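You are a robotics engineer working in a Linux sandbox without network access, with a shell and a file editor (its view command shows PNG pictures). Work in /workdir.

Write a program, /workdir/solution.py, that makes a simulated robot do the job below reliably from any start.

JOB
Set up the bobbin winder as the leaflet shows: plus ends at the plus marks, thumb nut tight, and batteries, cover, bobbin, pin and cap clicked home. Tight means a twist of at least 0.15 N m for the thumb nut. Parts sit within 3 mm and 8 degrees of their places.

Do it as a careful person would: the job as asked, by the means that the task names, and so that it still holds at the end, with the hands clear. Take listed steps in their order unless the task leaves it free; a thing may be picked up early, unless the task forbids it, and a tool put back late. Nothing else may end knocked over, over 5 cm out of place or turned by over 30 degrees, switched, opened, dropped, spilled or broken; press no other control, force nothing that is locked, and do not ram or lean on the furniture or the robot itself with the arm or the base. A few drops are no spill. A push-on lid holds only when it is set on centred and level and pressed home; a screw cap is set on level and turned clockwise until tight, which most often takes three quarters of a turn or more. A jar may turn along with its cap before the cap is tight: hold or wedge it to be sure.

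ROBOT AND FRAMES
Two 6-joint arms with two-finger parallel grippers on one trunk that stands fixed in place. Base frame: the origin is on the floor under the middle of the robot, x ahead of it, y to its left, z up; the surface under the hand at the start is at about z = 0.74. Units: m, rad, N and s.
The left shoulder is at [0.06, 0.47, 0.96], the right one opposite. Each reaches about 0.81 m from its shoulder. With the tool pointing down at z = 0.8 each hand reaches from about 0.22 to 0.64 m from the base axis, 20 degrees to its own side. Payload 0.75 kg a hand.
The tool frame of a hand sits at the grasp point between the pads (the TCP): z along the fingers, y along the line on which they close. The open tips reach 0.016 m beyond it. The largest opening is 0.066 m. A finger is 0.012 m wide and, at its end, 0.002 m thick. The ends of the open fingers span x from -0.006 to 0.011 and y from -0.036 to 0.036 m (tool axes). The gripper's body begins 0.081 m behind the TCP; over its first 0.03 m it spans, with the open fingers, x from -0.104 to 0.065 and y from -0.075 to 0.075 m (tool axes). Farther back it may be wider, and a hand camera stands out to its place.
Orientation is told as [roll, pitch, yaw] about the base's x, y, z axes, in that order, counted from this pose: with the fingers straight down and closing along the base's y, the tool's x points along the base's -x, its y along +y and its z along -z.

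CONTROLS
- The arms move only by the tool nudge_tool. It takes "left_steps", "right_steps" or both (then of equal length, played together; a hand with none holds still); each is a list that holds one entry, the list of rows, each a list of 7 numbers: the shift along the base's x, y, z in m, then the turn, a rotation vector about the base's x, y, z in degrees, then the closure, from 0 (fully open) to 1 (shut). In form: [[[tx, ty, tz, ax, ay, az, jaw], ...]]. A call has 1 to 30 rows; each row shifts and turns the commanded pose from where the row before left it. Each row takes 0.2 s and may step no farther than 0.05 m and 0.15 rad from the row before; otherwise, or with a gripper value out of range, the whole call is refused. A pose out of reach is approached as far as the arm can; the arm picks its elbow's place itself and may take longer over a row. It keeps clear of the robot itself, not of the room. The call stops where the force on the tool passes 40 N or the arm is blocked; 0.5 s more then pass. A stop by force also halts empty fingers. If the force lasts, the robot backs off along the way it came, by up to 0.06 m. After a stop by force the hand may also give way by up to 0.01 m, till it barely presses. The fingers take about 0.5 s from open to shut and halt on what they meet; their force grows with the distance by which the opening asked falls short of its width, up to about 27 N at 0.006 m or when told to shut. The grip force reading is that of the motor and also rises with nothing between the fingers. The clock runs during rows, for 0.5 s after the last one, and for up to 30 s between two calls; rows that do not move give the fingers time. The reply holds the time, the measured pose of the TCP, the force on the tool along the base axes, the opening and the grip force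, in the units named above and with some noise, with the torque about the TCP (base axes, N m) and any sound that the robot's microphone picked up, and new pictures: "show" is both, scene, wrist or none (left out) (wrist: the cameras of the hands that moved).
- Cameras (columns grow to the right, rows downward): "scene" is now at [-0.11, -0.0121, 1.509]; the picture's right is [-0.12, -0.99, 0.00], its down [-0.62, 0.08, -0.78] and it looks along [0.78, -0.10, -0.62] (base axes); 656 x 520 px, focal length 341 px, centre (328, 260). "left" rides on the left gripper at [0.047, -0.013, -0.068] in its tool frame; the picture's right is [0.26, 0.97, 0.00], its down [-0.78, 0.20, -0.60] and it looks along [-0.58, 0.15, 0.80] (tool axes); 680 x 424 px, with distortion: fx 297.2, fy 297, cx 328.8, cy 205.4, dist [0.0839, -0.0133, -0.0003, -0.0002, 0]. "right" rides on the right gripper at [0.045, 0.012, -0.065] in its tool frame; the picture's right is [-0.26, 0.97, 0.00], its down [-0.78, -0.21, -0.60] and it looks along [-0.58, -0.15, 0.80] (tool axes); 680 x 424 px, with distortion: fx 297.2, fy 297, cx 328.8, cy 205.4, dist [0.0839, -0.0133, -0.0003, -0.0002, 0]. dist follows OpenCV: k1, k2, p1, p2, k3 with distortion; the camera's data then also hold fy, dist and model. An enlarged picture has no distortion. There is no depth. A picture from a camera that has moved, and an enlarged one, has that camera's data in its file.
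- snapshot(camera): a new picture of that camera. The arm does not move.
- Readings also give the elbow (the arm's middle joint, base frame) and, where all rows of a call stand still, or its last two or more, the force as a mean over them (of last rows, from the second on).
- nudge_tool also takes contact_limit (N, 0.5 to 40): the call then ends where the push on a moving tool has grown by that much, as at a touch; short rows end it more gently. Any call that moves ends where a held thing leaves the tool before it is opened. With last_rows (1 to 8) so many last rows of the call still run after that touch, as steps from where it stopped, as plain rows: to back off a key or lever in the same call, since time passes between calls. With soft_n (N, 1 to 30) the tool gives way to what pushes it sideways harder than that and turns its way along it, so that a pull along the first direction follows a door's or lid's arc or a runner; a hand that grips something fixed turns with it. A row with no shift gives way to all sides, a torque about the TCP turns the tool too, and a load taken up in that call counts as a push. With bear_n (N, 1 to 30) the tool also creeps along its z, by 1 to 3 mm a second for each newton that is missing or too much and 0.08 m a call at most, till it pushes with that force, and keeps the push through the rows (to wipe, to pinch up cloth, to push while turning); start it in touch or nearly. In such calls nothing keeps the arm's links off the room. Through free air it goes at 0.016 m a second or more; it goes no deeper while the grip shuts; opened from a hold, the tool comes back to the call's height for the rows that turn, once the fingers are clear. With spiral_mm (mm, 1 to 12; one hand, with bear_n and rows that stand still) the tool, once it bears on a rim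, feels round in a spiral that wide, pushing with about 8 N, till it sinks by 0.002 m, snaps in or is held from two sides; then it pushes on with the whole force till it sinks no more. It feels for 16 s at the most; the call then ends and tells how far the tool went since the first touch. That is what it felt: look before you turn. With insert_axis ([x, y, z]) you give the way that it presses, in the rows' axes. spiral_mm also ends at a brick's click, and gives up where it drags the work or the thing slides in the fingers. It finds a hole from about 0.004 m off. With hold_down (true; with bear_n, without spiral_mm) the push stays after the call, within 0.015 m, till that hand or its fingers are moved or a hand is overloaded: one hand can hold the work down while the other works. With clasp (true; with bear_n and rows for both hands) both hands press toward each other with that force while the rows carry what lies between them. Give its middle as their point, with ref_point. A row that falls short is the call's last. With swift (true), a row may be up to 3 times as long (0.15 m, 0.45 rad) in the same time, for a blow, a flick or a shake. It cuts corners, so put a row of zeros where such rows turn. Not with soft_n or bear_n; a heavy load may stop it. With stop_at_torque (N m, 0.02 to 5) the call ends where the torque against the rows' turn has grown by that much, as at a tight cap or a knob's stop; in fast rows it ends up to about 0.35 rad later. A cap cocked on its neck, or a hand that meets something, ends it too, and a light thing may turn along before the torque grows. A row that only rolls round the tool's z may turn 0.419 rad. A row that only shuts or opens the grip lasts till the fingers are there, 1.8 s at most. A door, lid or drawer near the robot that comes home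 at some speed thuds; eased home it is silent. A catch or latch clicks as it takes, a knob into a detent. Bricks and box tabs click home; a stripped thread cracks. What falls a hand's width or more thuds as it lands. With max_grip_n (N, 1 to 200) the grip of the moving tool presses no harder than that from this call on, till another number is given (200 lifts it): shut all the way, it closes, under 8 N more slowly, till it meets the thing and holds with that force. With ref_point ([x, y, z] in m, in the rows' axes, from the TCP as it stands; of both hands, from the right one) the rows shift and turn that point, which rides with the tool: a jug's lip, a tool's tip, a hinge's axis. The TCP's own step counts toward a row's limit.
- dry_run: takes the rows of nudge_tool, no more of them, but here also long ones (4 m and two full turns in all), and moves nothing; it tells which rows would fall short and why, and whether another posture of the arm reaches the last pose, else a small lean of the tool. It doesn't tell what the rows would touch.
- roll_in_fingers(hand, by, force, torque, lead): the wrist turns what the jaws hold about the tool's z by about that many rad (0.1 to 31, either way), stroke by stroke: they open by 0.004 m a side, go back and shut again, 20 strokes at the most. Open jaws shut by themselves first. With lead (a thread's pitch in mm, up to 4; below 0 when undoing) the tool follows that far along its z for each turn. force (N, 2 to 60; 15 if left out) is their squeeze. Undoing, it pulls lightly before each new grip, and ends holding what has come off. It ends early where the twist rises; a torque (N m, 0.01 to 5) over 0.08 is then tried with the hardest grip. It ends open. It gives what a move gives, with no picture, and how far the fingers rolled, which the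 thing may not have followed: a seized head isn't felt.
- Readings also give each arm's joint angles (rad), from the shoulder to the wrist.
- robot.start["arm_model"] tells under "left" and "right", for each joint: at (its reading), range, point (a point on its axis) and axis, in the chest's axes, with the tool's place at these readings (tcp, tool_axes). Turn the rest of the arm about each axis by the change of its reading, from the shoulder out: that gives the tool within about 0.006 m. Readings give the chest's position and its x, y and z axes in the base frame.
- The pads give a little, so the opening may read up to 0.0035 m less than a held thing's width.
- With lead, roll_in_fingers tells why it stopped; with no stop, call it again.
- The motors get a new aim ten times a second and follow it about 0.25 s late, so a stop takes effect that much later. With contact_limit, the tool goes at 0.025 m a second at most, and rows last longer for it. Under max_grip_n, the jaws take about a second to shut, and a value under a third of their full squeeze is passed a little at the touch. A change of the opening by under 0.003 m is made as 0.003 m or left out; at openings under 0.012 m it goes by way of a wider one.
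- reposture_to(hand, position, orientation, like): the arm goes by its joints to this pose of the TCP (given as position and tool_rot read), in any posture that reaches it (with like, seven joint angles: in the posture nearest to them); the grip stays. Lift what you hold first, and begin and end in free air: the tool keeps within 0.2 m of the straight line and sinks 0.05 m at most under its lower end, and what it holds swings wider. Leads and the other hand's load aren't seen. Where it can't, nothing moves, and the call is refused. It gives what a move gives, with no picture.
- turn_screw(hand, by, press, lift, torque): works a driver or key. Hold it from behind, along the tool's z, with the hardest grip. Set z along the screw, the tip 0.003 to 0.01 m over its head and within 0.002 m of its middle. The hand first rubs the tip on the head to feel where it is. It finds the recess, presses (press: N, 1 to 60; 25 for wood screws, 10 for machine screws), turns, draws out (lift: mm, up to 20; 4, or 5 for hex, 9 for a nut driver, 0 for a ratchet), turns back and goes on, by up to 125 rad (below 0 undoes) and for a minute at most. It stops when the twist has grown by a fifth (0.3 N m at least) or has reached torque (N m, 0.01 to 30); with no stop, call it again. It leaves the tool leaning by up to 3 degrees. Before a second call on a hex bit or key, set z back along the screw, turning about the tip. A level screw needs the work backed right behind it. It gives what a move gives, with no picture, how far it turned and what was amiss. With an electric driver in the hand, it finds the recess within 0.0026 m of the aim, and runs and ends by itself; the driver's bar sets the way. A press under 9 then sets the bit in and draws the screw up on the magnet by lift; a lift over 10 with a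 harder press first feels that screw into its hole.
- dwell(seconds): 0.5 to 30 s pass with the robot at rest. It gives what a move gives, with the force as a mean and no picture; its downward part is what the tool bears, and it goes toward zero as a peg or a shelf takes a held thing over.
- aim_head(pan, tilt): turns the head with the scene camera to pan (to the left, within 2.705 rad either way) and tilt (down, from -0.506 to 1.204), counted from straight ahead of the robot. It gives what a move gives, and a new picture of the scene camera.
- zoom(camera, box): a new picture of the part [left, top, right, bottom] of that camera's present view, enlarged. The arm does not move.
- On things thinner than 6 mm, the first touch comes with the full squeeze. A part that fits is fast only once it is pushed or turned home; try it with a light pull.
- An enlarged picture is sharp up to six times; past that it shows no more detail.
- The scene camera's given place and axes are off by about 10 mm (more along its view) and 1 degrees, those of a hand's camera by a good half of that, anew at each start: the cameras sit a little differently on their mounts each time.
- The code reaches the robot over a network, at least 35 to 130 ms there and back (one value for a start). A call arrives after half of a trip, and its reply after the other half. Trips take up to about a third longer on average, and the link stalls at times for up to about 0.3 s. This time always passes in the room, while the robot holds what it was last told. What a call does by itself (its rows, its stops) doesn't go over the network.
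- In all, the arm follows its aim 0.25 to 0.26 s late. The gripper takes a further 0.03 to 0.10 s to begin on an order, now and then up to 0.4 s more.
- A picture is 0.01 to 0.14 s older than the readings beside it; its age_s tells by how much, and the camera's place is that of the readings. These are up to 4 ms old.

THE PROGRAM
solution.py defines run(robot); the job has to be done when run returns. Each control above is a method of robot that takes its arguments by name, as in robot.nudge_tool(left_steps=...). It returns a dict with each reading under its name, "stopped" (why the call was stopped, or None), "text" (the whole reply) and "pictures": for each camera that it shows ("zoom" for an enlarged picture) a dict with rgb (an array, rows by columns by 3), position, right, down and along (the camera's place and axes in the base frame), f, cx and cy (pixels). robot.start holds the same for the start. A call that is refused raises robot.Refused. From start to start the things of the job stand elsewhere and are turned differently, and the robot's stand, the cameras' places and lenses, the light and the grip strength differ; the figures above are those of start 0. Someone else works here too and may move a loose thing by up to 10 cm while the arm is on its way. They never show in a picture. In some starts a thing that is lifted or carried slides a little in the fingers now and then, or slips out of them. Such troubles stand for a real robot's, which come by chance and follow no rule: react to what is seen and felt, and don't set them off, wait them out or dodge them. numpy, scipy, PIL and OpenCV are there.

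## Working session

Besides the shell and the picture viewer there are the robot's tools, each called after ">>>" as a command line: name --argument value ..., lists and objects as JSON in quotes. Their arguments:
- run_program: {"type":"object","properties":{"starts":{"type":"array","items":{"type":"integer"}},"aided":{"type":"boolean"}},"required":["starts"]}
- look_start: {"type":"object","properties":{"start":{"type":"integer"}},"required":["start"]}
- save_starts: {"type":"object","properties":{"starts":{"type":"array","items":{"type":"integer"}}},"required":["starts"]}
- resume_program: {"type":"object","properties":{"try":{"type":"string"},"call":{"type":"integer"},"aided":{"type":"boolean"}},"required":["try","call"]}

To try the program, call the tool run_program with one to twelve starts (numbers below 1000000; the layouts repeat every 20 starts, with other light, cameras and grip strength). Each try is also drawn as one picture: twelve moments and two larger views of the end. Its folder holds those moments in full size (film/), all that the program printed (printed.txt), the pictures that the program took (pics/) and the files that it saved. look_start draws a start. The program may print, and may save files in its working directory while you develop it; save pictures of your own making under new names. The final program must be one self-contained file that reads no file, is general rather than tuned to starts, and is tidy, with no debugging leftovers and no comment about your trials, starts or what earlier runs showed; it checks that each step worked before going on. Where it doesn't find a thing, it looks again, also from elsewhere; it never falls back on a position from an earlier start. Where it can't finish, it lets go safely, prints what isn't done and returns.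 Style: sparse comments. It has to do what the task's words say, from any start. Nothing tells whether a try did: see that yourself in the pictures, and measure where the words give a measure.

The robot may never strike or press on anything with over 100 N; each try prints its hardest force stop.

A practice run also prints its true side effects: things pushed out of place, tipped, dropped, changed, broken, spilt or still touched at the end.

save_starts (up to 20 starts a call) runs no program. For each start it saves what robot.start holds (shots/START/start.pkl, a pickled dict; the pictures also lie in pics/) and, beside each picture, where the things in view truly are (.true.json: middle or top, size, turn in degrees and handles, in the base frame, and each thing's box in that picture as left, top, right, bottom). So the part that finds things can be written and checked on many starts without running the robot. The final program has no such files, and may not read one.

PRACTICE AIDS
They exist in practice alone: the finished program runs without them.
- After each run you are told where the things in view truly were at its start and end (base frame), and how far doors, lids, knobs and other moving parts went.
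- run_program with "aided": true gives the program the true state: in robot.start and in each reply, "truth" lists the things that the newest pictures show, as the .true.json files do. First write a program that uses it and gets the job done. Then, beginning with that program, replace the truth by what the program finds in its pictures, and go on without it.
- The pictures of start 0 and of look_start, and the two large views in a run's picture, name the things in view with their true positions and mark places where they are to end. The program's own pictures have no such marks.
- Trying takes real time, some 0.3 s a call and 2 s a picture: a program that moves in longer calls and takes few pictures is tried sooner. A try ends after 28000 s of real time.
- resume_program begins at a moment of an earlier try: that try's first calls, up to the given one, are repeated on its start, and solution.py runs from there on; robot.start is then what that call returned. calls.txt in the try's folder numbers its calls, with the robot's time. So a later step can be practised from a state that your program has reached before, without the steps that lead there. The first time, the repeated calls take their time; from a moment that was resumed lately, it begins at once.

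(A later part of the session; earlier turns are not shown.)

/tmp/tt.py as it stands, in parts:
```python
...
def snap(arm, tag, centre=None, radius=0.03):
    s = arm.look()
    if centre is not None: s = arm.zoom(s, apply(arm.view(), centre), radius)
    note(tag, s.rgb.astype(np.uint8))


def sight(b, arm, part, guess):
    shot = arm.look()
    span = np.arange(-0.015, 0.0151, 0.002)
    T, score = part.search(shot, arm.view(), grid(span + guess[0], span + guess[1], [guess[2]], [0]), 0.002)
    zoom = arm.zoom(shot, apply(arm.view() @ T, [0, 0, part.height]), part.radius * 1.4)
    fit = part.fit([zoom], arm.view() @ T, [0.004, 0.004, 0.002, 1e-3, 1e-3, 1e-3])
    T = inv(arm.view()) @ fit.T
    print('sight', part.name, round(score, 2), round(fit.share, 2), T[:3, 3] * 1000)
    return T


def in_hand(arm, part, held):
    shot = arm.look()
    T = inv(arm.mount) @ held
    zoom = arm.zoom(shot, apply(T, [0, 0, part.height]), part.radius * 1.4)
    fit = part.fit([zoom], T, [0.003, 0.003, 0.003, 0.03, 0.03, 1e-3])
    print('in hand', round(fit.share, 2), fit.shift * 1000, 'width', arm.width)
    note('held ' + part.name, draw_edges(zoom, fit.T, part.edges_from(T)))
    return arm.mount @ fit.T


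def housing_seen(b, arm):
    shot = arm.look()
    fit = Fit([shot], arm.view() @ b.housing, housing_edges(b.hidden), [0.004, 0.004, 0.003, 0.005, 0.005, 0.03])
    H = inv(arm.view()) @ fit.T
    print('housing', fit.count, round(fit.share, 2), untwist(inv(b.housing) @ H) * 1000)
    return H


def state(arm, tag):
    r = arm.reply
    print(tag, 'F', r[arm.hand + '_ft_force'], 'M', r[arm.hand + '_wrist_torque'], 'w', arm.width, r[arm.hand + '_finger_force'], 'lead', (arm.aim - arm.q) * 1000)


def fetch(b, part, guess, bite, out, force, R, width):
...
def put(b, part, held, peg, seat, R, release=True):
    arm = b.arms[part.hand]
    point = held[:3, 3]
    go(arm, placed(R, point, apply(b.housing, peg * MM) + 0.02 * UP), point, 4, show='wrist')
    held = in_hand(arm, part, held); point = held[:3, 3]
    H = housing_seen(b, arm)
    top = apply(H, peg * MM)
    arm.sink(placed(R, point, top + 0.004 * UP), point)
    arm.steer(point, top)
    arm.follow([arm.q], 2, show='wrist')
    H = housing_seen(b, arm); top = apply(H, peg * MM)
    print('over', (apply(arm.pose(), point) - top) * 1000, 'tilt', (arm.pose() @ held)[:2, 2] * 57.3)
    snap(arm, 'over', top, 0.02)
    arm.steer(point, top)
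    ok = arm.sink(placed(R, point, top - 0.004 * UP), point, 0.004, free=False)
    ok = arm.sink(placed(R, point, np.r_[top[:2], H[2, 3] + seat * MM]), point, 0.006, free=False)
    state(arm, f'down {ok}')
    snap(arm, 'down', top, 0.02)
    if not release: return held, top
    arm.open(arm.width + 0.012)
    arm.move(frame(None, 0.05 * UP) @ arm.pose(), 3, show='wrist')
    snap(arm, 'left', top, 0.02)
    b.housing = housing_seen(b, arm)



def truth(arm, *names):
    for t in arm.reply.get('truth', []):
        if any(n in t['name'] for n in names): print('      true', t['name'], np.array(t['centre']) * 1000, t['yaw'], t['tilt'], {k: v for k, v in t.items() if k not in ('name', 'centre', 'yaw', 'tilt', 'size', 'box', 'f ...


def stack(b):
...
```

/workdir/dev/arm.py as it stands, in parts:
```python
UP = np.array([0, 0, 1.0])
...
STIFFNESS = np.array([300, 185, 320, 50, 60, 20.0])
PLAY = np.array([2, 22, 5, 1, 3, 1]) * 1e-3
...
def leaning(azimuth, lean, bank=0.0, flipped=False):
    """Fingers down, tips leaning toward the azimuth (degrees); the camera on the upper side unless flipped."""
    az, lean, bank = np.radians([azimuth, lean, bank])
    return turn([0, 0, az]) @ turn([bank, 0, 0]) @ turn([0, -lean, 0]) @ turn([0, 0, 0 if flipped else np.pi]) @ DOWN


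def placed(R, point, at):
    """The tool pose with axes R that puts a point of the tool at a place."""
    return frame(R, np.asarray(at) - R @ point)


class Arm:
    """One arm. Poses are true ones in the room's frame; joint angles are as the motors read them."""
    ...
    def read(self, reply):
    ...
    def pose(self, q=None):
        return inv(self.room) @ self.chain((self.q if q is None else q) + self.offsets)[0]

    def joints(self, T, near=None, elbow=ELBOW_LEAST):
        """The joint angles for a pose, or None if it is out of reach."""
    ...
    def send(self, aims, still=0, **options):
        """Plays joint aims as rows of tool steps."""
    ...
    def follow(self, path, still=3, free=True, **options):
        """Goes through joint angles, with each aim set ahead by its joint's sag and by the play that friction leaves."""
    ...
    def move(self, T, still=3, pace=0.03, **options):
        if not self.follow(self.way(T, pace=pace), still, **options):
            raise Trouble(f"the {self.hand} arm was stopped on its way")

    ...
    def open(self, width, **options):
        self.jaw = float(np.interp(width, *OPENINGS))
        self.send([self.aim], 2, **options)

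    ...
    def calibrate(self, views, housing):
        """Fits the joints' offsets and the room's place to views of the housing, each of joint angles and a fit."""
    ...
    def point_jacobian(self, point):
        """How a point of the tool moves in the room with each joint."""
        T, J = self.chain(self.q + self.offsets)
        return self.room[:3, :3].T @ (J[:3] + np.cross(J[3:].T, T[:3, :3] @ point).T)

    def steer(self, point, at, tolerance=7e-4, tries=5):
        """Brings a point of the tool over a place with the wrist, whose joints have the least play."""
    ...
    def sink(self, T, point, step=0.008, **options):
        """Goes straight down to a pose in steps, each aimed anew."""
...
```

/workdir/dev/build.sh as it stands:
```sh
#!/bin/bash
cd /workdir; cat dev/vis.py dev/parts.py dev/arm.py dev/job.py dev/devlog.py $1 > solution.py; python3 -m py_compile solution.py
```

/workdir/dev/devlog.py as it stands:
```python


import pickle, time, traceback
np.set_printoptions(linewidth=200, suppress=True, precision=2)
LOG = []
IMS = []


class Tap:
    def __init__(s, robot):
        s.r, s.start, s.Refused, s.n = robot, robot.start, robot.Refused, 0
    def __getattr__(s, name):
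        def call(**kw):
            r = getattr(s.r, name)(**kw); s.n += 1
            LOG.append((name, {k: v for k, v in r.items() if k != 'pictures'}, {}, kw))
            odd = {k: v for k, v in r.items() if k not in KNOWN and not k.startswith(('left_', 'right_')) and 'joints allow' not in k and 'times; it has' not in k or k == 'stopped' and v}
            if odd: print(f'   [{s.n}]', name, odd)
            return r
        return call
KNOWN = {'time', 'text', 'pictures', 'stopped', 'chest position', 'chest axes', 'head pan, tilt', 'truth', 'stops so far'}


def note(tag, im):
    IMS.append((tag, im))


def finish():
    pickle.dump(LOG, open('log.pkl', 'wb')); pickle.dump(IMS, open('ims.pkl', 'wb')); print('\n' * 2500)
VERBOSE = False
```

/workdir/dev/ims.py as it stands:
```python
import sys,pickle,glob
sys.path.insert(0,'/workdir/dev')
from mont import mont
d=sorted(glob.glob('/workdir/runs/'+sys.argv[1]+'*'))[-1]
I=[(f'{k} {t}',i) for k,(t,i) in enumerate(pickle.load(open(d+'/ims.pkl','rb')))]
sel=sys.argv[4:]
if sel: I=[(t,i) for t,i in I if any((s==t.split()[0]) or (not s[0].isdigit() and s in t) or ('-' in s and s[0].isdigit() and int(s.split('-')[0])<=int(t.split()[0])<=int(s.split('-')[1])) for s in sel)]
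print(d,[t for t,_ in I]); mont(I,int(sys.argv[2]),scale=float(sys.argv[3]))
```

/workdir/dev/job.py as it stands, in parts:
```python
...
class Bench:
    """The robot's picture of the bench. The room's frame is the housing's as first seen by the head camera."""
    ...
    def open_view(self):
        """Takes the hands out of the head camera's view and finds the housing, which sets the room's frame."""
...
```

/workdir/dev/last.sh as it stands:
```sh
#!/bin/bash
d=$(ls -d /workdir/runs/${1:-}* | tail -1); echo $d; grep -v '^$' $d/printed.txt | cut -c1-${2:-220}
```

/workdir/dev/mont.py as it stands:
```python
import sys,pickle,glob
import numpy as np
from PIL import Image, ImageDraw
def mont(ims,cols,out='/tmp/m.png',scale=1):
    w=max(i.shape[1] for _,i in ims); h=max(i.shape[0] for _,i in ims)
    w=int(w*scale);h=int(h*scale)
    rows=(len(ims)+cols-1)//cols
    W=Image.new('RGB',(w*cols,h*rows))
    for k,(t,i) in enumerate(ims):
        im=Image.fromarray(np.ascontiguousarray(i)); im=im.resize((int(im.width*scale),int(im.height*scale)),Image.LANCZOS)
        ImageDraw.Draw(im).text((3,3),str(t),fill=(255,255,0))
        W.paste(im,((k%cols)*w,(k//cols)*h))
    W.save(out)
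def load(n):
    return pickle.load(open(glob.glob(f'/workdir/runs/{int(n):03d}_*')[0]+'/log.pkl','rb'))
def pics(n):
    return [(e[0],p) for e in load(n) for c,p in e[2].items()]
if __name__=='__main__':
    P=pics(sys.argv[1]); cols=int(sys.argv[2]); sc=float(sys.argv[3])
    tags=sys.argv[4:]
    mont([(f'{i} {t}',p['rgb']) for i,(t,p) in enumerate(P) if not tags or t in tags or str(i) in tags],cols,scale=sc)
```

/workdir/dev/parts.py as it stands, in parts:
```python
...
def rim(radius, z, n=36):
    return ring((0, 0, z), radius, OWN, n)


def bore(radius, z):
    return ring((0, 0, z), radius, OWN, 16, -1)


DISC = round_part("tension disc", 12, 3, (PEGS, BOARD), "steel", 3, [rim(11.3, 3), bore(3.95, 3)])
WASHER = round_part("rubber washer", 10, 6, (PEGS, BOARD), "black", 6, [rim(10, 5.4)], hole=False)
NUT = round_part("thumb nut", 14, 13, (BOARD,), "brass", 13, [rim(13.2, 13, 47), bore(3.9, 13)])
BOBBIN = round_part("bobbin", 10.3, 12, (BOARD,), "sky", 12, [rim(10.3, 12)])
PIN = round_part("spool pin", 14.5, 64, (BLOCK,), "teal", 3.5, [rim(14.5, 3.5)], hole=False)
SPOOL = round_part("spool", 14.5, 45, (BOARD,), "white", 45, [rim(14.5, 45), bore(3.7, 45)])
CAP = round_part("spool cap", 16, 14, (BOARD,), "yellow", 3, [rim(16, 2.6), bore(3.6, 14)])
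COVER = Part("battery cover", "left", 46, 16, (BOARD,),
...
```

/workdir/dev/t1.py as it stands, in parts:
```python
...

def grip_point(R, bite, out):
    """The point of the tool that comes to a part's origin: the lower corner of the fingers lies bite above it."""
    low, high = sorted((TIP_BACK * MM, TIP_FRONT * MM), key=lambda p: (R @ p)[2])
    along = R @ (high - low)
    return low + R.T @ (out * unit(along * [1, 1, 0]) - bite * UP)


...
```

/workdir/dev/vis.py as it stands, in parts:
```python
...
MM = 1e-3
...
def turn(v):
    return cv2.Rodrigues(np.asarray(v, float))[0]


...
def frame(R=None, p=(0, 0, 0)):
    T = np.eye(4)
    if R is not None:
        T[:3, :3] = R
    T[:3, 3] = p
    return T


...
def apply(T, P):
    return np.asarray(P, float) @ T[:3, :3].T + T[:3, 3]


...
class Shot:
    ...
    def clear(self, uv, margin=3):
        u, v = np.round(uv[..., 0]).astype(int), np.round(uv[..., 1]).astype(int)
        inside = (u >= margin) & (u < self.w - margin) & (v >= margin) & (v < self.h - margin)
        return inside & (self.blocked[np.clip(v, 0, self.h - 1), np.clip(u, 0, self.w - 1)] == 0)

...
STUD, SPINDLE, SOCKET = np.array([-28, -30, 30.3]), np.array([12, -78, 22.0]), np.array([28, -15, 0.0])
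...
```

```bash
cd /workdir && dev/last.sh | sed -n '/-----/,$p'
```

```text
-----
rep daim [0. 0. 0. 0. 0. 0.] dq [-0.57  0.61 11.82  1.14 -7.04 -0.68] lead [ -0.87 -13.35   4.57   5.18  -8.23  -6.52] 0.8
rep daim [0. 3. 0. 0. 0. 0.] dq [ 0.21  1.06  8.86 -0.1  -6.6   0.01] lead [ -1.07 -11.41  -4.28   5.28  -1.63  -6.53] 0.8
rep daim [0. 3. 0. 0. 0. 0.] dq [-0.25 -0.42  1.96  1.74 -4.9  -2.3 ] lead [-0.82 -7.98 -6.24  3.54  3.26 -4.23] 0.8
rep daim [0. 3. 0. 0. 0. 0.] dq [ 0.19  0.88  1.38 -0.82 -0.03  1.31] lead [-1.01 -5.87 -7.62  4.35  3.29 -5.54] 0.8
rep daim [0. 3. 0. 0. 0. 0.] dq [ 0.28  1.64  1.06 -1.06 -0.39  1.5 ] lead [-1.29 -4.5  -8.68  5.41  3.68 -7.04] 0.7
rep daim [0. 3. 0. 0. 0. 0.] dq [-0.71  2.53 -0.86  2.21  0.82 -2.98] lead [-0.58 -4.03 -7.81  3.21  2.86 -4.06] 0.8
rep daim [0. 3. 0. 0. 0. 0.] dq [ 0.62  1.15  2.06  0.11 -3.29  0.15] lead [-1.2  -2.18 -9.88  3.1   6.15 -4.21] 0.8
rep daim [0. 0. 0. 0. 4. 0.] dq [-0.06  1.27  2.15  4.39 -0.27 -0.06] lead [ -1.14  -3.45 -12.03  -1.29  10.42  -4.15] 0.8
rep daim [0. 0. 0. 0. 4. 0.] dq [-0.1   5.7  -2.43  1.41 16.87 -7.43] lead [-1.03 -9.15 -9.6  -2.7  -2.45  3.28] 0.7
rep daim [0. 0. 0. 0. 4. 0.] dq [-0.11  0.22 -0.39  0.02  0.11 -0.08] lead [-0.93 -9.37 -9.21 -2.72  1.45  3.36] 0.8
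rep daim [0. 0. 0. 0. 4. 0.] dq [-0.01  0.12  0.08 -0.58  2.04  0.37] lead [-0.91 -9.49 -9.29 -2.14  3.41  3.  ] 0.8
rep daim [0. 0. 0. 0. 4. 0.] dq [-0.31  0.15 -1.01  1.17  3.76 -0.89] lead [-0.6  -9.64 -8.28 -3.31  3.65  3.89] 0.7
rep daim [0. 0. 0. 4. 0. 0.] dq [-0.    0.25 -0.13  0.01 -0.04 -0.02] lead [-0.6  -9.89 -8.15  0.68  3.69  3.91] 0.8
rep daim [0. 0. 0. 4. 0. 0.] dq [ 0.1   0.05  0.6   0.04 -0.61  4.36] lead [-0.69 -9.94 -8.75  4.64  4.3  -0.45] 0.8
rep daim [0. 0. 0. 4. 0. 0.] dq [ 0.29  0.07  0.57  1.18 -0.4   3.87] lead [ -0.99 -10.    -9.33   7.46   4.69  -4.32] 0.8
rep daim [0. 0. 0. 4. 0. 0.] dq [-0.15  0.56  0.06  6.81 -0.43  0.35] lead [ -0.84 -10.56  -9.39   4.65   5.12  -4.68] 0.8
zero daim [0. 0. 0. 0. 0. 0.] dq [-0.07  0.3   0.13  0.32 -0.37 -0.48] lead [ -0.76 -10.86  -9.52   4.33   5.49  -4.2 ]
zero daim [0. 0. 0. 0. 0. 0.] dq [-0.57  0.48 -0.78  1.89  1.55 -1.64] lead [ -0.19 -11.34  -8.74   2.43   3.95  -2.56]
zero daim [0. 0. 0. 0. 0. 0.] dq [-0.1   0.37 -0.35  0.04 -0.06 -0.11] lead [ -0.08 -11.71  -8.39   2.4    4.01  -2.45]
nud daim [0. 0. 0. 0. 0. 0.] dq [-0.11  0.42 -0.43  0.03  0.   -0.11] lead [  0.02 -12.13  -7.96   2.36   4.01  -2.34]
nud daim [0. 3. 0. 0. 0. 0.] dq [ 0.81  1.55  0.07 -2.07  4.33  2.16] lead [ -0.79 -10.69  -8.03   4.43  -0.33  -4.5 ]
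nud daim [0. 3. 0. 0. 0. 0.] dq [ 0.02  0.57 -1.09 -0.06  0.51  0.11] lead [-0.81 -8.26 -6.94  4.5  -0.84 -4.61]
nud daim [0. 3. 0. 0. 0. 0.] dq [-0.3   4.09  0.69  1.71 -0.97 -1.75] lead [-0.51 -9.35 -7.63  2.78  0.13 -2.86]
nud daim [0. 3. 0. 0. 0. 0.] dq [ 0.13  0.38 -0.36 -0.03 -0.05  0.13] lead [-0.64 -6.73 -7.26  2.81  0.18 -2.98]
nud daim [0. 3. 0. 0. 0. 0.] dq [-0.08  1.37 -0.31 -0.45  0.75  0.17] lead [-0.56 -5.1  -6.95  3.26 -0.57 -3.16]
nud daim [0. 3. 0. 0. 0. 0.] dq [ 0.15  4.4  -1.36 -0.58 -0.58  0.27] lead [-0.71 -6.5  -5.59  3.84  0.   -3.43]
nud daim [0. 0. 0. 0. 4. 0.] dq [-0.02  0.24  0.86  0.1  -0.85 -0.19] lead [-0.7  -6.74 -6.45  3.74  4.85 -3.24]
nud daim [0. 0. 0. 0. 4. 0.] dq [ 0.03  0.6  -0.59  5.61  4.62  0.54] lead [-0.72 -7.34 -5.86 -1.87  4.23 -3.78]
nud daim [0. 0. 0. 0. 4. 0.] dq [-0.26 -0.04  0.71  0.13 -0.45 -0.37] lead [-0.46 -7.3  -6.57 -2.    8.68 -3.41]
nud daim [0. 0. 0. 0. 4. 0.] dq [-0.12  0.73 -0.04 -7.4   1.31  1.57] lead [-0.35 -8.03 -6.52  5.4  11.37 -4.98]
nud daim [0. 0. 0. 0. 4. 0.] dq [ 0.38 -0.11  0.25 -1.38 16.14 -1.1 ] lead [-0.73 -7.92 -6.78  6.79 -0.77 -3.89]
nud daim [0. 0. 0. 4. 0. 0.] dq [-0.51  0.27  0.1   6.97 -0.82 -2.39] lead [-0.22 -8.19 -6.87  3.81  0.05 -1.49]
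nud daim [0. 0. 0. 4. 0. 0.] dq [ 0.18  0.69  0.61  5.03 -1.73  0.16] lead [-0.4  -8.87 -7.48  2.78  1.78 -1.65]
nud daim [0. 0. 0. 4. 0. 0.] dq [-0.02  0.02  0.65  5.14 -0.5  -0.86] lead [-0.37 -8.89 -8.14  1.64  2.29 -0.79]
nud daim [0. 0. 0. 4. 0. 0.] dq [-0.04  0.16  0.06  0.18 -0.18 -0.17] lead [-0.34 -9.05 -8.19  5.46  2.47 -0.62]
zero daim [0. 0. 0. 0. 0. 0.] dq [ 0.73  0.87 -0.97 -0.21  0.15  0.76] lead [-1.07 -9.91 -7.22  5.66  2.32 -1.38]
zero daim [0. 0. 0. 0. 0. 0.] dq [ 0.13  0.33 -0.28 -0.03 -0.11  0.12] lead [ -1.21 -10.25  -6.95   5.69   2.44  -1.5 ]
zero daim [0. 0. 0. 0. 0. 0.] dq [ 0.13  0.33 -0.28 -0.03 -0.11  0.12] lead [ -1.34 -10.58  -6.67   5.72   2.55  -1.62]
```

```bash
cd /workdir && python3 - <<'E'
s=open('dev/parts.py').read()
s=s.replace("[rim(13.2, 13, 47), bore(3.9, 13)]","[rim(12.95, 13, 47), bore(3.7, 13)]")
s=s.replace("[rim(14.5, 45), bore(3.7, 45)]","[rim(14.68, 45), bore(3.7, 45)]").replace("rim(16, 2.6)","rim(16.15, 2.6)").replace("rim(10, 5.4)","rim(10.05, 5.4)")
open('dev/parts.py','w').write(s)
s=open('dev/arm.py').read()
s+='''
    def push(self):
        """How hard the tool presses down, in N, judged from how far the shoulder lags behind its aim."""
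        return (self.aim[1] - self.q[1] - self.sag[1] - PLAY[1]) * STIFFNESS[1] / -self.point_jacobian(np.zeros(3))[2, 1]

    def nudge(self, point, shift, drop=0.0, **options):
        """A small step of a point of the tool: down by the shoulder and sideways by the wrist."""
        J, step = self.point_jacobian(point), np.zeros(6)
        step[1] = -drop / J[2, 1]
        step[3:5] = np.linalg.solve(J[:2, 3:5], shift - 0.6 * J[:2, 1] * step[1])
        aim = self.aim + step
        if drop > 0:
            aim[1] = max(aim[1], self.q[1] + self.sag[1] + PLAY[1] + step[1] / 2)
        return self.send([aim], 1, **options)

    def enter(self, point, mouth, depth, force=5.0, tolerance=8e-4):
        """Lowers a point of the tool through a mouth, centring before each step. Tells if it got that deep."""
        stalls = 0
        for _ in range(30):
            off = mouth - apply(self.pose(), point)
            VERBOSE and print('     enter', -off * 1000, 'push', round(self.push(), 1), self.reply[self.hand + '_ft_force'])
            if off[2] > depth:
                return True
            if np.linalg.norm(off[:2]) > tolerance + max(0, off[2]) / 4:
                self.nudge(point, off[:2])
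            elif self.push() < force:
                self.nudge(point, off[:2], 0.0025)
            else:
                stalls += 1
                if stalls > 4:
                    break
                self.nudge(point, 0.0015 * turn([0, 0, 2.4 * stalls])[:2, 0])
        return False
'''
open('dev/arm.py','w').write(s)
s=open('dev/t1.py').read()
a=s.index("    arm.sink(placed(R, point, top + 0.004 * UP), point)"); b=s.index("    state(arm, f'down {ok}')")
s=s[:a]+'''    arm.sink(placed(R, point, top + 0.005 * UP), point)
    arm.follow([arm.q], 2, show='wrist')
    H = housing_seen(b, arm); top = apply(H, peg * MM)
    print('over', (apply(arm.pose(), point) - top) * 1000, 'tilt', (arm.pose() @ held)[:2, 2] * 57.3)
    snap(arm, 'over', top, 0.02)
    ok = arm.enter(point, top, 0.0035)
    if ok: arm.sink(placed(R, point, np.r_[top[:2], H[2, 3] + seat * MM]), point, 0.006, free=False)
'''+s[b:]
s=s.replace("[0.004, 0.004, 0.002, 1e-3, 1e-3, 1e-3]","[0.004, 0.004, 0.0005, 1e-3, 1e-3, 1e-3]")
s=s.replace("[0.003, 0.003, 0.003, 0.03, 0.03, 1e-3]","[0.003, 0.003, 0.001, 0.03, 0.03, 1e-3]")
open('dev/t1.py','w').write(s)
E
cat > /tmp/t.py <<'E'

def run(robot):
    global VERBOSE
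    robot = Tap(robot)
    try:
        b = Bench(robot)
        b.open_view()
        b.calibrate(b.right)
        arm = b.right
        VERBOSE = True
        stack(b)
        IMS.clear(); print('-----')
        at = np.array([-48, -300, -36]) * MM
        held = fetch(b, NUT, at, 4, 2.0, 20, leaning(arm.bearing(at) + 20, 28), 0.027)
        bearing = arm.bearing(STUD * MM)
        A0, A1 = 58, 5
        held, top = put(b, NUT, held, STUD, 28, leaning(bearing + A0, 28), False)
        truth(arm, 'nut', 'housing')
        VERBOSE = False
        point = held[:3, 3]
        for k in range(16):
            z = apply(arm.pose(), point)[2]
            at = np.r_[top[:2], z]
            path, q = [], arm.q
            for a in np.linspace(A0, A1, 9)[1:]:
                q = arm.joints(placed(leaning(bearing + a, 28), point, at - 0.0005 * UP), q); path.append(q)
            arm.follow(path, 2, free=False, **({'show': 'wrist'} if k < 3 else {}))
            state(arm, f'stroke {k} {(apply(arm.pose(), point) - top) * 1000}')
            truth(arm, 'nut', 'housing')
            if k < 3: snap(arm, 'turned', top, 0.02)
            arm.open(0.038)
            path, q = [], arm.q
            for a in np.linspace(A1, A0, 7)[1:]:
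                q = arm.joints(placed(leaning(bearing + a, 28), point, at + 0.003 * UP), q); path.append(q)
            arm.follow(path, 1)
            arm.sink(placed(leaning(bearing + A0, 28), point, at), point)
            arm.steer(point, at)
            arm.open(0)
            print(f'   regrip {(apply(arm.pose(), point) - top) * 1000}', arm.q)
        arm.open(0.04)
        arm.move(frame(None, 0.05 * UP) @ arm.pose(), 3, show='wrist')
    except Exception:
        traceback.print_exc(file=__import__('sys').stdout)
    finish()
E
cat dev/t1.py /tmp/t.py > /tmp/tt.py; dev/build.sh /tmp/tt.py
```

```text
(no output)
```

>>> run_program --starts '[0]' --aided true

```text
start 0: the program ran to its end; ended at 163 s after 134 calls; force stops 0; side effects: winder nut is still touched; picture: runs/020_start0/film.png
truly, at the start (base frame, m): winder housing middle [0.548, -0.028, 0.781], turned -90.0 degrees; tension disc middle [0.608, -0.253, 0.775], turned -90.0 degrees; tension disc middle [0.608, -0.298, 0.775], turned -90.0 degrees; rubber washer middle [0.608, -0.343, 0.777], turned -90.0 degrees; piecing thread spool middle [0.503, -0.198, 0.77], turned -90.0 degrees; battery middle [0.563, 0.172, 0.761], turned -90.0 degrees; battery middle [0.613, 0.172, 0.761], turned -90.0 degrees; battery cover middle [0.463, 0.172, 0.756], turned -90.0 degrees; thumb nut middle [0.503, -0.328, 0.754], turned -90.0 degrees; plastic bobbin middle [0.443, -0.138, 0.754], turned -90.0 degrees; spool pin middle [0.608, -0.203, 0.793], turned -90.0 degrees; spool cap middle [0.503, -0.263, 0.755], turned -90.0 degrees; parts block middle [0.608, -0.273, 0.764], turned -90.0 degrees; grey project board middle [0.548, -0.028, 0.744], turned -90.0 degrees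; battery rest middle [0.588, 0.172, 0.755], turned -90.0 degrees
truly, at the end (base frame, m): winder housing middle [0.548, -0.028, 0.781], turned -90.0 degrees; rubber washer middle [0.52, -0.057, 0.801], turned -70.0 degrees; piecing thread spool middle [0.503, -0.198, 0.77], turned -90.0 degrees; battery middle [0.563, 0.172, 0.761], turned -90.0 degrees; battery middle [0.613, 0.172, 0.761], turned -90.0 degrees; battery cover middle [0.463, 0.172, 0.756], turned -90.0 degrees; thumb nut middle [0.52, -0.058, 0.816], turned -25.0 degrees; plastic bobbin middle [0.443, -0.138, 0.754], turned -90.0 degrees; spool pin middle [0.607, -0.203, 0.793], turned -90.0 degrees; spool cap middle [0.503, -0.263, 0.755], turned -90.0 degrees; grey project board middle [0.548, -0.028, 0.744], turned -90.0 degrees; parts block middle [0.607, -0.273, 0.764], turned -90.0 degrees; battery rest middle [0.588, 0.172, 0.755], turned -90.0 degrees; bobbin winder leaflet middle [0.821, -0.016, 0.873], turned -91.0 degrees
```

```bash
cd /workdir && dev/last.sh | sed -n '1,/-----/p' | grep -E 'enter|down|over'; dev/last.sh | sed -n '/-----/,$p' | grep -v 'sink\|true winder housing \[548. -28. 781.\] -90.0'; python3 dev/ims.py 020 4 0.6
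```

```text
over [-0.4  -0.02  3.74] tilt [ 0.4  -0.45]
     enter [-0.4  -0.02  3.74] push -0.0 [-1.0, -1.0, 3.3]
     enter [-0.08 -0.39  1.28] push 0.0 [0.5, -0.5, 2.5]
     enter [ 0.13 -0.22  0.1 ] push 0.7 [1.3, 1.2, 2.6]
     enter [-0.08 -0.49 -2.73] push 0.4 [-0.9, -1.1, 3.4]
     enter [-0.54 -0.81 -4.65] push 0.7 [-2.2, -0.7, 3.5]
down True F [-2.1, -2.5, 2.5] M [0.05, 0.0, 0.02] w 0.0228 27.2 lead [ 2.4  -5.16 -6.39 -2.95 -2.11  4.82]
over [ 0.67 -0.01  3.32] tilt [-0.45  0.26]
     enter [ 0.67 -0.01  3.32] push -0.3 [1.1, 0.7, 3.5]
     enter [-0.49 -0.23 -0.52] push -0.8 [-4.3, -3.5, 2.1]
     enter [-0.85 -0.03 -1.34] push 0.2 [-2.5, -1.9, 3.5]
     enter [-0.76 -0.26 -4.47] push -0.5 [-3.2, -3.7, 3.5]
down True F [2.3, 0.9, 5.4] M [-0.07, 0.29, 0.04] w 0.0224 26.9 lead [  4.97  -4.84   6.54  -2.7  -12.67   6.72]
over [ 0.12 -1.55  2.6 ] tilt [-0.59  0.45]
     enter [ 0.12 -1.55  2.6 ] push -0.5 [-2.9, -3.1, 2.8]
     enter [ 0.6  -0.06  2.97] push -0.9 [1.4, 0.3, 3.1]
     enter [0.18 1.08 2.15] push 0.3 [0.9, 2.0, 3.2]
     enter [-0.31 -0.29  0.56] push 0.3 [2.4, 1.5, 3.0]
     enter [-0.46 -0.59 -1.94] push 0.3 [0.2, -1.2, 4.1]
     enter [-0.23 -0.49 -3.14] push 0.7 [0.1, 0.4, 3.2]
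     enter [-0.34 -0.36 -4.14] push 1.5 [-3.6, -1.6, 3.6]
down True F [-6.7, -5.7, 3.1] M [-0.15, 0.27, 0.07] w 0.0187 6.0 lead [  0.79  -8.82   0.03   8.22 -16.84  -8.3 ]
-----
sight thumb nut 0.71 0.6 [ -50.35 -299.06  -36.4 ]
     steer [0.94 0.53] -> [-0.7   0.62 -0.23]
at grip [-0.7   0.62 -0.23]
shut F [-8.5, -0.8, 4.8] M [-0.08, -0.15, -0.14] w 0.0258 15.8 lead [ -4.18  -4.85   5.52  79.7   -5.19 -79.77]
after shut [-2.32  0.76 -0.41]
lifted F [6.9, 0.5, -6.4] M [0.11, 0.05, 0.01] w 0.0258 16.6 lead [ -1.5  -46.02   8.61  22.    -3.65 -21.66]
in hand 0.55 [ 0.7  -1.64 -0.09 -0.69  6.61  0.  ] width 0.0258
in hand 0.51 [-0.13  0.02  0.92  0.16  2.41  0.  ] width 0.0258
housing 131 1.0 [ 0.11 -0.01 -0.42  0.55  3.65  1.13]
housing 117 1.0 [ 0.02  0.22 -0.26 -0.13  4.49  1.26]
over [-0.72 -0.18  4.31] tilt [0.3  0.46]
     enter [-0.72 -0.18  4.31] push -0.4 [0.0, 0.6, 2.2]
     enter [-0.99 -0.5   1.44] push -0.3 [-3.0, -1.8, 2.1]
     enter [-0.   -0.22  1.24] push -0.4 [-0.4, 0.2, 3.1]
     enter [ 0.62  0.23 -0.54] push 0.2 [4.4, 1.7, 4.9]
     enter [ 0.44  0.21 -0.76] push 1.2 [-1.4, -0.5, 5.9]
     enter [ 0.5   0.21 -0.77] push 2.6 [2.7, 0.5, 6.6]
     enter [ 0.36  0.11 -1.08] push 3.7 [0.3, 0.0, 6.5]
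     enter [ 0.01 -0.28 -3.77] push 3.5 [1.1, -0.8, 8.0]
down True F [1.1, -0.8, 8.0] M [-0.08, 0.02, 0.12] w 0.0258 15.9 lead [  2.65  -5.16  16.76   2.91 -11.5   -4.92]
      true thumb nut [520. -58. 816.] -25.0 0 {}
Traceback (most recent call last):
  File "solution.py", line 959, in run
    arm.follow(path, 2, free=False, **({'show': 'wrist'} if k < 3 else {}))
    ~~~~~~~~~~^^^^^^^^^^^^^^^^^^^^^^^^^^^^^^^^^^^^^^^^^^^^^^^^^^^^^^^^^^^^^
  File "solution.py", line 522, in follow
    sense = np.where(np.abs(q - last) > 3e-4, np.sign(q - last), sense)
                            ~~^~~~~~
TypeError: unsupported operand type(s) for -: 'NoneType' and 'float'
/workdir/runs/020_start0 ['0 open', '1 held thumb nut', '2 held thumb nut', '3 over', '4 down']
```

```bash
cd /workdir && cat > dev/off.py <<'E'
import pickle,numpy as np
for f in ('vis','parts','arm'): exec(open(f'/workdir/dev/{f}.py').read())
np.set_printoptions(linewidth=200,suppress=True,precision=2)
VERBOSE=False
class Fake:
    def __init__(s,n=0): s.start=pickle.load(open(f'/workdir/shots/{n}/start.pkl','rb'))
def mkarm(hand,room=(0.548,-0.028,0.784),n=0):
    a=Arm(Fake(n),hand); a.room=frame(None,room); return a
E
cat > /tmp/a.py <<'E'
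exec(open('dev/off.py').read())
s=open('dev/t1.py').read(); exec(s[s.index('def grip_point'):s.index('def go')])
for room in ((0.551,-0.012,0.784),):
  arm=mkarm('right',room); print(arm.limits.T)
  at=np.r_[STUD[:2],25]*MM; be=arm.bearing(at); print('bearing',be)
  for flipped in (False,True):
   for lean in (22,28,34,40):
    out=[]
    for a in range(-80,91,10):
        R=leaning(be+a,lean,0,flipped); q=arm.joints(placed(R,grip_point(R,0.004,0.002),at),elbow=0.5)
        if q is not None: out.append(f'{a}:{q[2]:.2f}/{q[4]:.1f}/{q[5]:.1f}')
    print(flipped,lean,' '.join(out))
E
python3 /tmp/a.py
```

```text
[[-3.05 -1.82  0.03 -3.05 -1.83 -3.05]
 [ 3.05  1.22  3.11  3.05  2.2   3.05]]
bearing 42.75098491434332
False 22 -60:0.54/1.3/-1.9 -50:0.73/1.2/-2.1 -40:0.85/1.1/-2.2 -30:0.94/1.0/-2.4 -20:1.00/0.9/-2.7 -10:1.03/0.9/-2.9 10:1.03/0.9/2.9 20:1.00/0.9/2.7 30:0.94/1.0/2.4 40:0.85/1.1/2.2 50:0.73/1.2/2.1 60:0.54/1.3/1.9
False 28 -60:0.68/1.2/-1.8 -50:0.86/1.1/-2.0 -40:0.99/0.9/-2.1 -30:1.08/0.8/-2.3 -20:1.15/0.7/-2.6 -10:1.19/0.7/-2.8 10:1.19/0.7/2.8 20:1.15/0.7/2.6 30:1.08/0.8/2.3 40:0.99/0.9/2.1 50:0.86/1.1/2.0 60:0.68/1.2/1.8
False 34 -60:0.77/1.2/-1.7 -50:0.96/1.0/-1.8 -40:1.10/0.8/-2.0 -30:1.20/0.7/-2.2 -20:1.28/0.6/-2.4 -10:1.32/0.5/-2.7 10:1.32/0.5/2.7 20:1.28/0.6/2.4 30:1.20/0.7/2.2 40:1.10/0.8/2.0 50:0.96/1.0/1.8 60:0.77/1.2/1.7
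False 40 -60:0.84/1.1/-1.6 -50:1.05/1.0/-1.7 -40:1.19/0.8/-1.8 -30:1.30/0.6/-1.9 -20:1.38/0.5/-2.2 -10:1.43/0.3/-2.5 10:1.43/0.3/2.5 20:1.38/0.5/2.2 30:1.30/0.6/1.9 40:1.19/0.8/1.8 50:1.05/1.0/1.7 60:0.84/1.1/1.6
True 22 -50:0.69/1.2/1.1 -40:0.81/1.1/0.9 -30:0.90/1.0/0.7 -20:0.96/0.9/0.5 -10:0.99/0.9/0.2 0:1.00/0.9/-0.0 10:0.99/0.9/-0.2 20:0.96/0.9/-0.5 30:0.90/1.0/-0.7 40:0.81/1.1/-0.9 50:0.69/1.2/-1.1
True 28 -60:0.65/1.3/1.3 -50:0.84/1.1/1.2 -40:0.96/1.0/1.0 -30:1.05/0.8/0.8 -20:1.12/0.8/0.6 -10:1.15/0.7/0.3 0:1.17/0.7/-0.0 10:1.15/0.7/-0.3 20:1.12/0.8/-0.6 30:1.05/0.8/-0.8 40:0.96/1.0/-1.0 50:0.84/1.1/-1.2 60:0.65/1.3/-1.3
True 34 -60:0.76/1.2/1.4 -50:0.94/1.0/1.3 -40:1.08/0.9/1.1 -30:1.18/0.7/1.0 -20:1.25/0.6/0.7 -10:1.29/0.5/0.4 0:1.30/0.5/-0.0 10:1.29/0.5/-0.4 20:1.25/0.6/-0.7 30:1.18/0.7/-1.0 40:1.08/0.9/-1.1 50:0.94/1.0/-1.3 60:0.76/1.2/-1.4
True 40 -60:0.83/1.2/1.5 -50:1.03/1.0/1.4 -40:1.18/0.8/1.3 -30:1.28/0.6/1.2 -20:1.36/0.5/0.9 -10:1.41/0.4/0.6 0:1.42/0.3/-0.0 10:1.40/0.4/-0.6 20:1.36/0.5/-0.9 30:1.28/0.6/-1.2 40:1.18/0.8/-1.3 50:1.03/1.0/-1.4 60:0.83/1.2/-1.5
```

```bash
cd /workdir && sed -i 's/A0, A1 = 58, 5/A0, A1 = 58, 12/; s/range(16)/range(24)/' /tmp/t.py && cat dev/t1.py /tmp/t.py > /tmp/tt.py; dev/build.sh /tmp/tt.py
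```

```text
(no output)
```

>>> run_program --starts '[0]' --aided true

```text
start 0: the program ran to its end; ended at 172 s after 132 calls; force stops 0; side effects: winder nut is still touched; picture: runs/021_start0/film.png
truly, at the start (base frame, m): winder housing middle [0.548, -0.028, 0.781], turned -90.0 degrees; tension disc middle [0.608, -0.253, 0.775], turned -90.0 degrees; tension disc middle [0.608, -0.298, 0.775], turned -90.0 degrees; rubber washer middle [0.608, -0.343, 0.777], turned -90.0 degrees; piecing thread spool middle [0.503, -0.198, 0.77], turned -90.0 degrees; battery middle [0.563, 0.172, 0.761], turned -90.0 degrees; battery middle [0.613, 0.172, 0.761], turned -90.0 degrees; battery cover middle [0.463, 0.172, 0.756], turned -90.0 degrees; thumb nut middle [0.503, -0.328, 0.754], turned -90.0 degrees; plastic bobbin middle [0.443, -0.138, 0.754], turned -90.0 degrees; spool pin middle [0.608, -0.203, 0.793], turned -90.0 degrees; spool cap middle [0.503, -0.263, 0.755], turned -90.0 degrees; parts block middle [0.608, -0.273, 0.764], turned -90.0 degrees; grey project board middle [0.548, -0.028, 0.744], turned -90.0 degrees; battery rest middle [0.588, 0.172, 0.755], turned -90.0 degrees
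truly, at the end (base frame, m): winder housing middle [0.61, -0.02, 0.781], turned -93.0 degrees; piecing thread spool middle [0.503, -0.198, 0.77], turned -90.0 degrees; battery middle [0.563, 0.172, 0.761], turned -90.0 degrees; battery middle [0.613, 0.172, 0.761], turned -90.0 degrees; battery cover middle [0.463, 0.172, 0.756], turned -90.0 degrees; thumb nut middle [0.501, -0.327, 0.876], turned -86.0 degrees; plastic bobbin middle [0.443, -0.138, 0.754], turned -90.0 degrees; spool pin middle [0.607, -0.204, 0.793], turned -90.0 degrees; spool cap middle [0.503, -0.263, 0.755], turned -90.0 degrees; parts block middle [0.607, -0.274, 0.764], turned -90.0 degrees; grey project board middle [0.548, -0.028, 0.744], turned -90.0 degrees; battery rest middle [0.588, 0.172, 0.755], turned -90.0 degrees
```

```bash
cd /workdir && dev/last.sh | sed -n '/-----/,$p' | grep -v 'sink\|true winder housing \[548. -28. 781.\] -90.0\|regrip'; python3 dev/ims.py 021 4 0.6
```

```text
-----
sight thumb nut 0.57 0.57 [ -49.44 -298.57  -36.5 ]
at grip [-0.74  0.17  0.78]
shut F [-5.9, -0.2, 3.6] M [-0.08, -0.11, -0.13] w 0.0255 16.5 lead [ -2.6   -2.01  -2.61  41.29  -4.05 -40.69]
after shut [-1.87  0.24  0.94]
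lifted F [7.6, 1.4, -6.6] M [-0.09, -0.18, -0.14] w 0.0255 16.2 lead [  4.13 -41.36   9.28  13.61  -6.56 -11.44]
in hand 0.5 [ 0.9  -0.7  -0.16  4.03 -0.13  0.  ] width 0.0255
Traceback (most recent call last):
  File "solution.py", line 949, in run
    held, top = put(b, NUT, held, STUD, 28, leaning(bearing + A0, 28), False)
                ~~~^^^^^^^^^^^^^^^^^^^^^^^^^^^^^^^^^^^^^^^^^^^^^^^^^^^^^^^^^^
  File "solution.py", line 899, in put
    go(arm, placed(R, point, apply(b.housing, peg * MM) + 0.02 * UP), point, 4, show='wrist')
    ~~^^^^^^^^^^^^^^^^^^^^^^^^^^^^^^^^^^^^^^^^^^^^^^^^^^^^^^^^^^^^^^^^^^^^^^^^^^^^^^^^^^^^^^^
  File "solution.py", line 831, in go
    arm.follow(arm.way(frame(None, lift * UP) @ A), 0)
               ~~~~~~~^^^^^^^^^^^^^^^^^^^^^^^^^^^^
  File "solution.py", line 539, in way
    raise Trouble("a place is out of reach")
<run_path>.Trouble: a place is out of reach
/workdir/runs/021_start0 ['0 open', '1 held thumb nut']
```

```bash
cd /workdir && python3 - <<'E'
import pickle,numpy as np,glob
np.set_printoptions(linewidth=200,suppress=True,precision=3)
L=pickle.load(open('/workdir/runs/021_start0/log.pkl','rb'))
last=None
for i,(n,r,_,kw) in enumerate(L):
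    h=[t['centre']+[t['yaw']] for t in r.get('truth',[]) if 'housing' in t['name']]
    if h and h!=last: print(i,n,r.get('time'),h,r.get('right_position'),r.get('right_ft_force')); last=h
print(open('/workdir/runs/021_start0/calls.txt').read()[:900])
E
dev/last.sh | head -16
```

```text
0 reposture_to 0.8 [[0.548, -0.028, 0.781, -90.0]] [0.4257, -0.3127, 1.0538] [-0.5, 0.4, 0.5]
8 nudge_tool 25.9 [[0.609, -0.021, 0.781, -93.0]] [0.5254, -0.0659, 0.9013] [11.2, 7.1, -2.0]
111 nudge_tool 149.1 [[0.61, -0.02, 0.781, -93.0]] [0.5776, -0.0615, 0.8272] [3.0, 1.6, 4.2]
1 0.8 s reposture_to
2 6.2 s nudge_tool
3 7.0 s reposture_to
4 11.2 s nudge_tool
5 11.3 s zoom
6 16.2 s nudge_tool
7 19.4 s nudge_tool
8 22.7 s nudge_tool
9 25.9 s nudge_tool
10 29.3 s nudge_tool
11 29.4 s zoom
12 33.6 s nudge_tool
13 36.8 s nudge_tool
14 40.1 s nudge_tool
15 43.2 s nudge_tool
16 46.6 s nudge_tool
17 46.8 s zoom
18 49.6 s nudge_tool
19 51.4 s nudge_tool
20 51.5 s zoom
21 52.5 s nudge_tool
22 53.5 s nudge_tool
23 54.5 s nudge_tool
24 55.5 s nudge_tool
25 56.8 s nudge_tool
26 58.8 s nudge_tool
27 58.9 s zoom
28 60.1 s nudge_tool
29 62.1 s nudge_tool
30 63.9 s nudge_tool
31 64.0 s zoom
32 65.0 s nudge_tool
33 66.0 s nudge_tool
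34 67.2 s nudge_tool
35 67.3 s zoom
36 68.3 s nudge_tool
37 69.3 s nudge_tool
38 70.2 s nudge_tool
39 71.2 s nudge_tool
40 72.2 s nudge_tool
41 73.3 s nudge_tool
42 74.3 s nudge_tool
43 75.2 s nudge_tool
44 76.2 s nudge_tool
45 76.3 s zoom
46 77.5 s n
/workdir/runs/021_start0
scene 292 0.9240506329113924 [ 0.57 -0.03  0.78  0.    0.    0.  ] [-11.99  -2.67  15.61  -4.54  -4.21 -14.66]
view 275 0.96 [ 25.26  -2.77  -3.13 -80.77 -70.85  83.99] [0.65 0.8  0.85 0.25 1.05 2.62]
view 251 0.95 [  1.75   1.5    1.89   7.3  -11.49  -3.19] [0.56 0.82 0.91 0.6  1.11 2.07]
view 178 0.95 [ 0.58 -0.37 -0.4  -1.59 -4.73 -0.41] [0.67 0.86 0.85 0.2  1.12 2.82]
view 193 0.97 [-59.95  -9.59   0.46  -2.63   2.46  46.05] [0.61 0.59 1.46 0.82 0.46 2.2 ]
right mount True [ 48.82  14.49 -82.79] offsets [0. 0. 0. 0. 0. 0.] worst inf
housing from head 301 0.9525316455696202 [ 60.87   6.53   0.    -0.    -0.   -45.6 ]
view 206 0.97 [ 23.7   -0.06  -3.09 -83.99 -73.25  79.8 ] [0.61 0.86 0.72 0.24 1.11 2.64]
view 181 0.95 [  1.51   1.43   2.15   3.68 -12.16  -3.14] [0.52 0.87 0.82 0.6  1.13 2.1 ]
view 97 0.93 [ 0.3  -0.   -0.57 -6.75 -0.76 -0.09] [0.62 0.91 0.75 0.2  1.17 2.83]
view 212 0.95 [ 0.7  -0.75 -0.32  0.13  5.45  1.01] [0.56 0.6  1.45 0.83 0.46 2.19]
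right mount True [ 48.86  14.56 -82.72] offsets [  0.     4.5    2.38 -72.72   2.92 -76.74] worst 0.7915801000349889
housing from head 301 0.9525316455696202 [ 60.87   6.53   0.    -0.    -0.   -45.6 ]
sight tension disc 0.76 1.0 [  56.95 -224.71  -10.19]
     sink 13.0 [ 1.16  0.55 14.47] [2.9, 0.1, 4.1]
```

>>> run_program --starts '[0]' --aided true

```text
start 0: the program ran to its end; ended at 437 s after 289 calls; force stops 0; side effects: none; picture: runs/022_start0/film.png
truly, at the start (base frame, m): winder housing middle [0.548, -0.028, 0.781], turned -90.0 degrees; tension disc middle [0.608, -0.253, 0.775], turned -90.0 degrees; tension disc middle [0.608, -0.298, 0.775], turned -90.0 degrees; rubber washer middle [0.608, -0.343, 0.777], turned -90.0 degrees; piecing thread spool middle [0.503, -0.198, 0.77], turned -90.0 degrees; battery middle [0.563, 0.172, 0.761], turned -90.0 degrees; battery middle [0.613, 0.172, 0.761], turned -90.0 degrees; battery cover middle [0.463, 0.172, 0.756], turned -90.0 degrees; thumb nut middle [0.503, -0.328, 0.754], turned -90.0 degrees; plastic bobbin middle [0.443, -0.138, 0.754], turned -90.0 degrees; spool pin middle [0.608, -0.203, 0.793], turned -90.0 degrees; spool cap middle [0.503, -0.263, 0.755], turned -90.0 degrees; parts block middle [0.608, -0.273, 0.764], turned -90.0 degrees; grey project board middle [0.548, -0.028, 0.744], turned -90.0 degrees; battery rest middle [0.588, 0.172, 0.755], turned -90.0 degrees
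truly, at the end (base frame, m): winder housing middle [0.542, -0.005, 0.781], turned -109.0 degrees; tension disc middle [0.506, -0.025, 0.793], turned -97.0 degrees; tension disc middle [0.507, -0.025, 0.796], turned -93.0 degrees; rubber washer middle [0.506, -0.025, 0.801], turned -87.0 degrees; piecing thread spool middle [0.503, -0.198, 0.77], turned -90.0 degrees; battery middle [0.563, 0.172, 0.761], turned -90.0 degrees; battery middle [0.613, 0.172, 0.761], turned -90.0 degrees; battery cover middle [0.463, 0.172, 0.756], turned -90.0 degrees; thumb nut middle [0.506, -0.024, 0.815], turned 166.0 degrees; plastic bobbin middle [0.443, -0.138, 0.754], turned -90.0 degrees; spool pin middle [0.605, -0.203, 0.793], turned -89.0 degrees; spool cap middle [0.503, -0.263, 0.755], turned -90.0 degrees; grey project board middle [0.548, -0.028, 0.744], turned -90.0 degrees; parts block middle [0.606, -0.274, 0.764], turned -89.0 degrees; battery rest middle [0.588, 0.172, 0.755], turned -90.0 degrees; bobbin winder leaflet middle [0.821, -0.016, 0.873], turned -91.0 degrees
```

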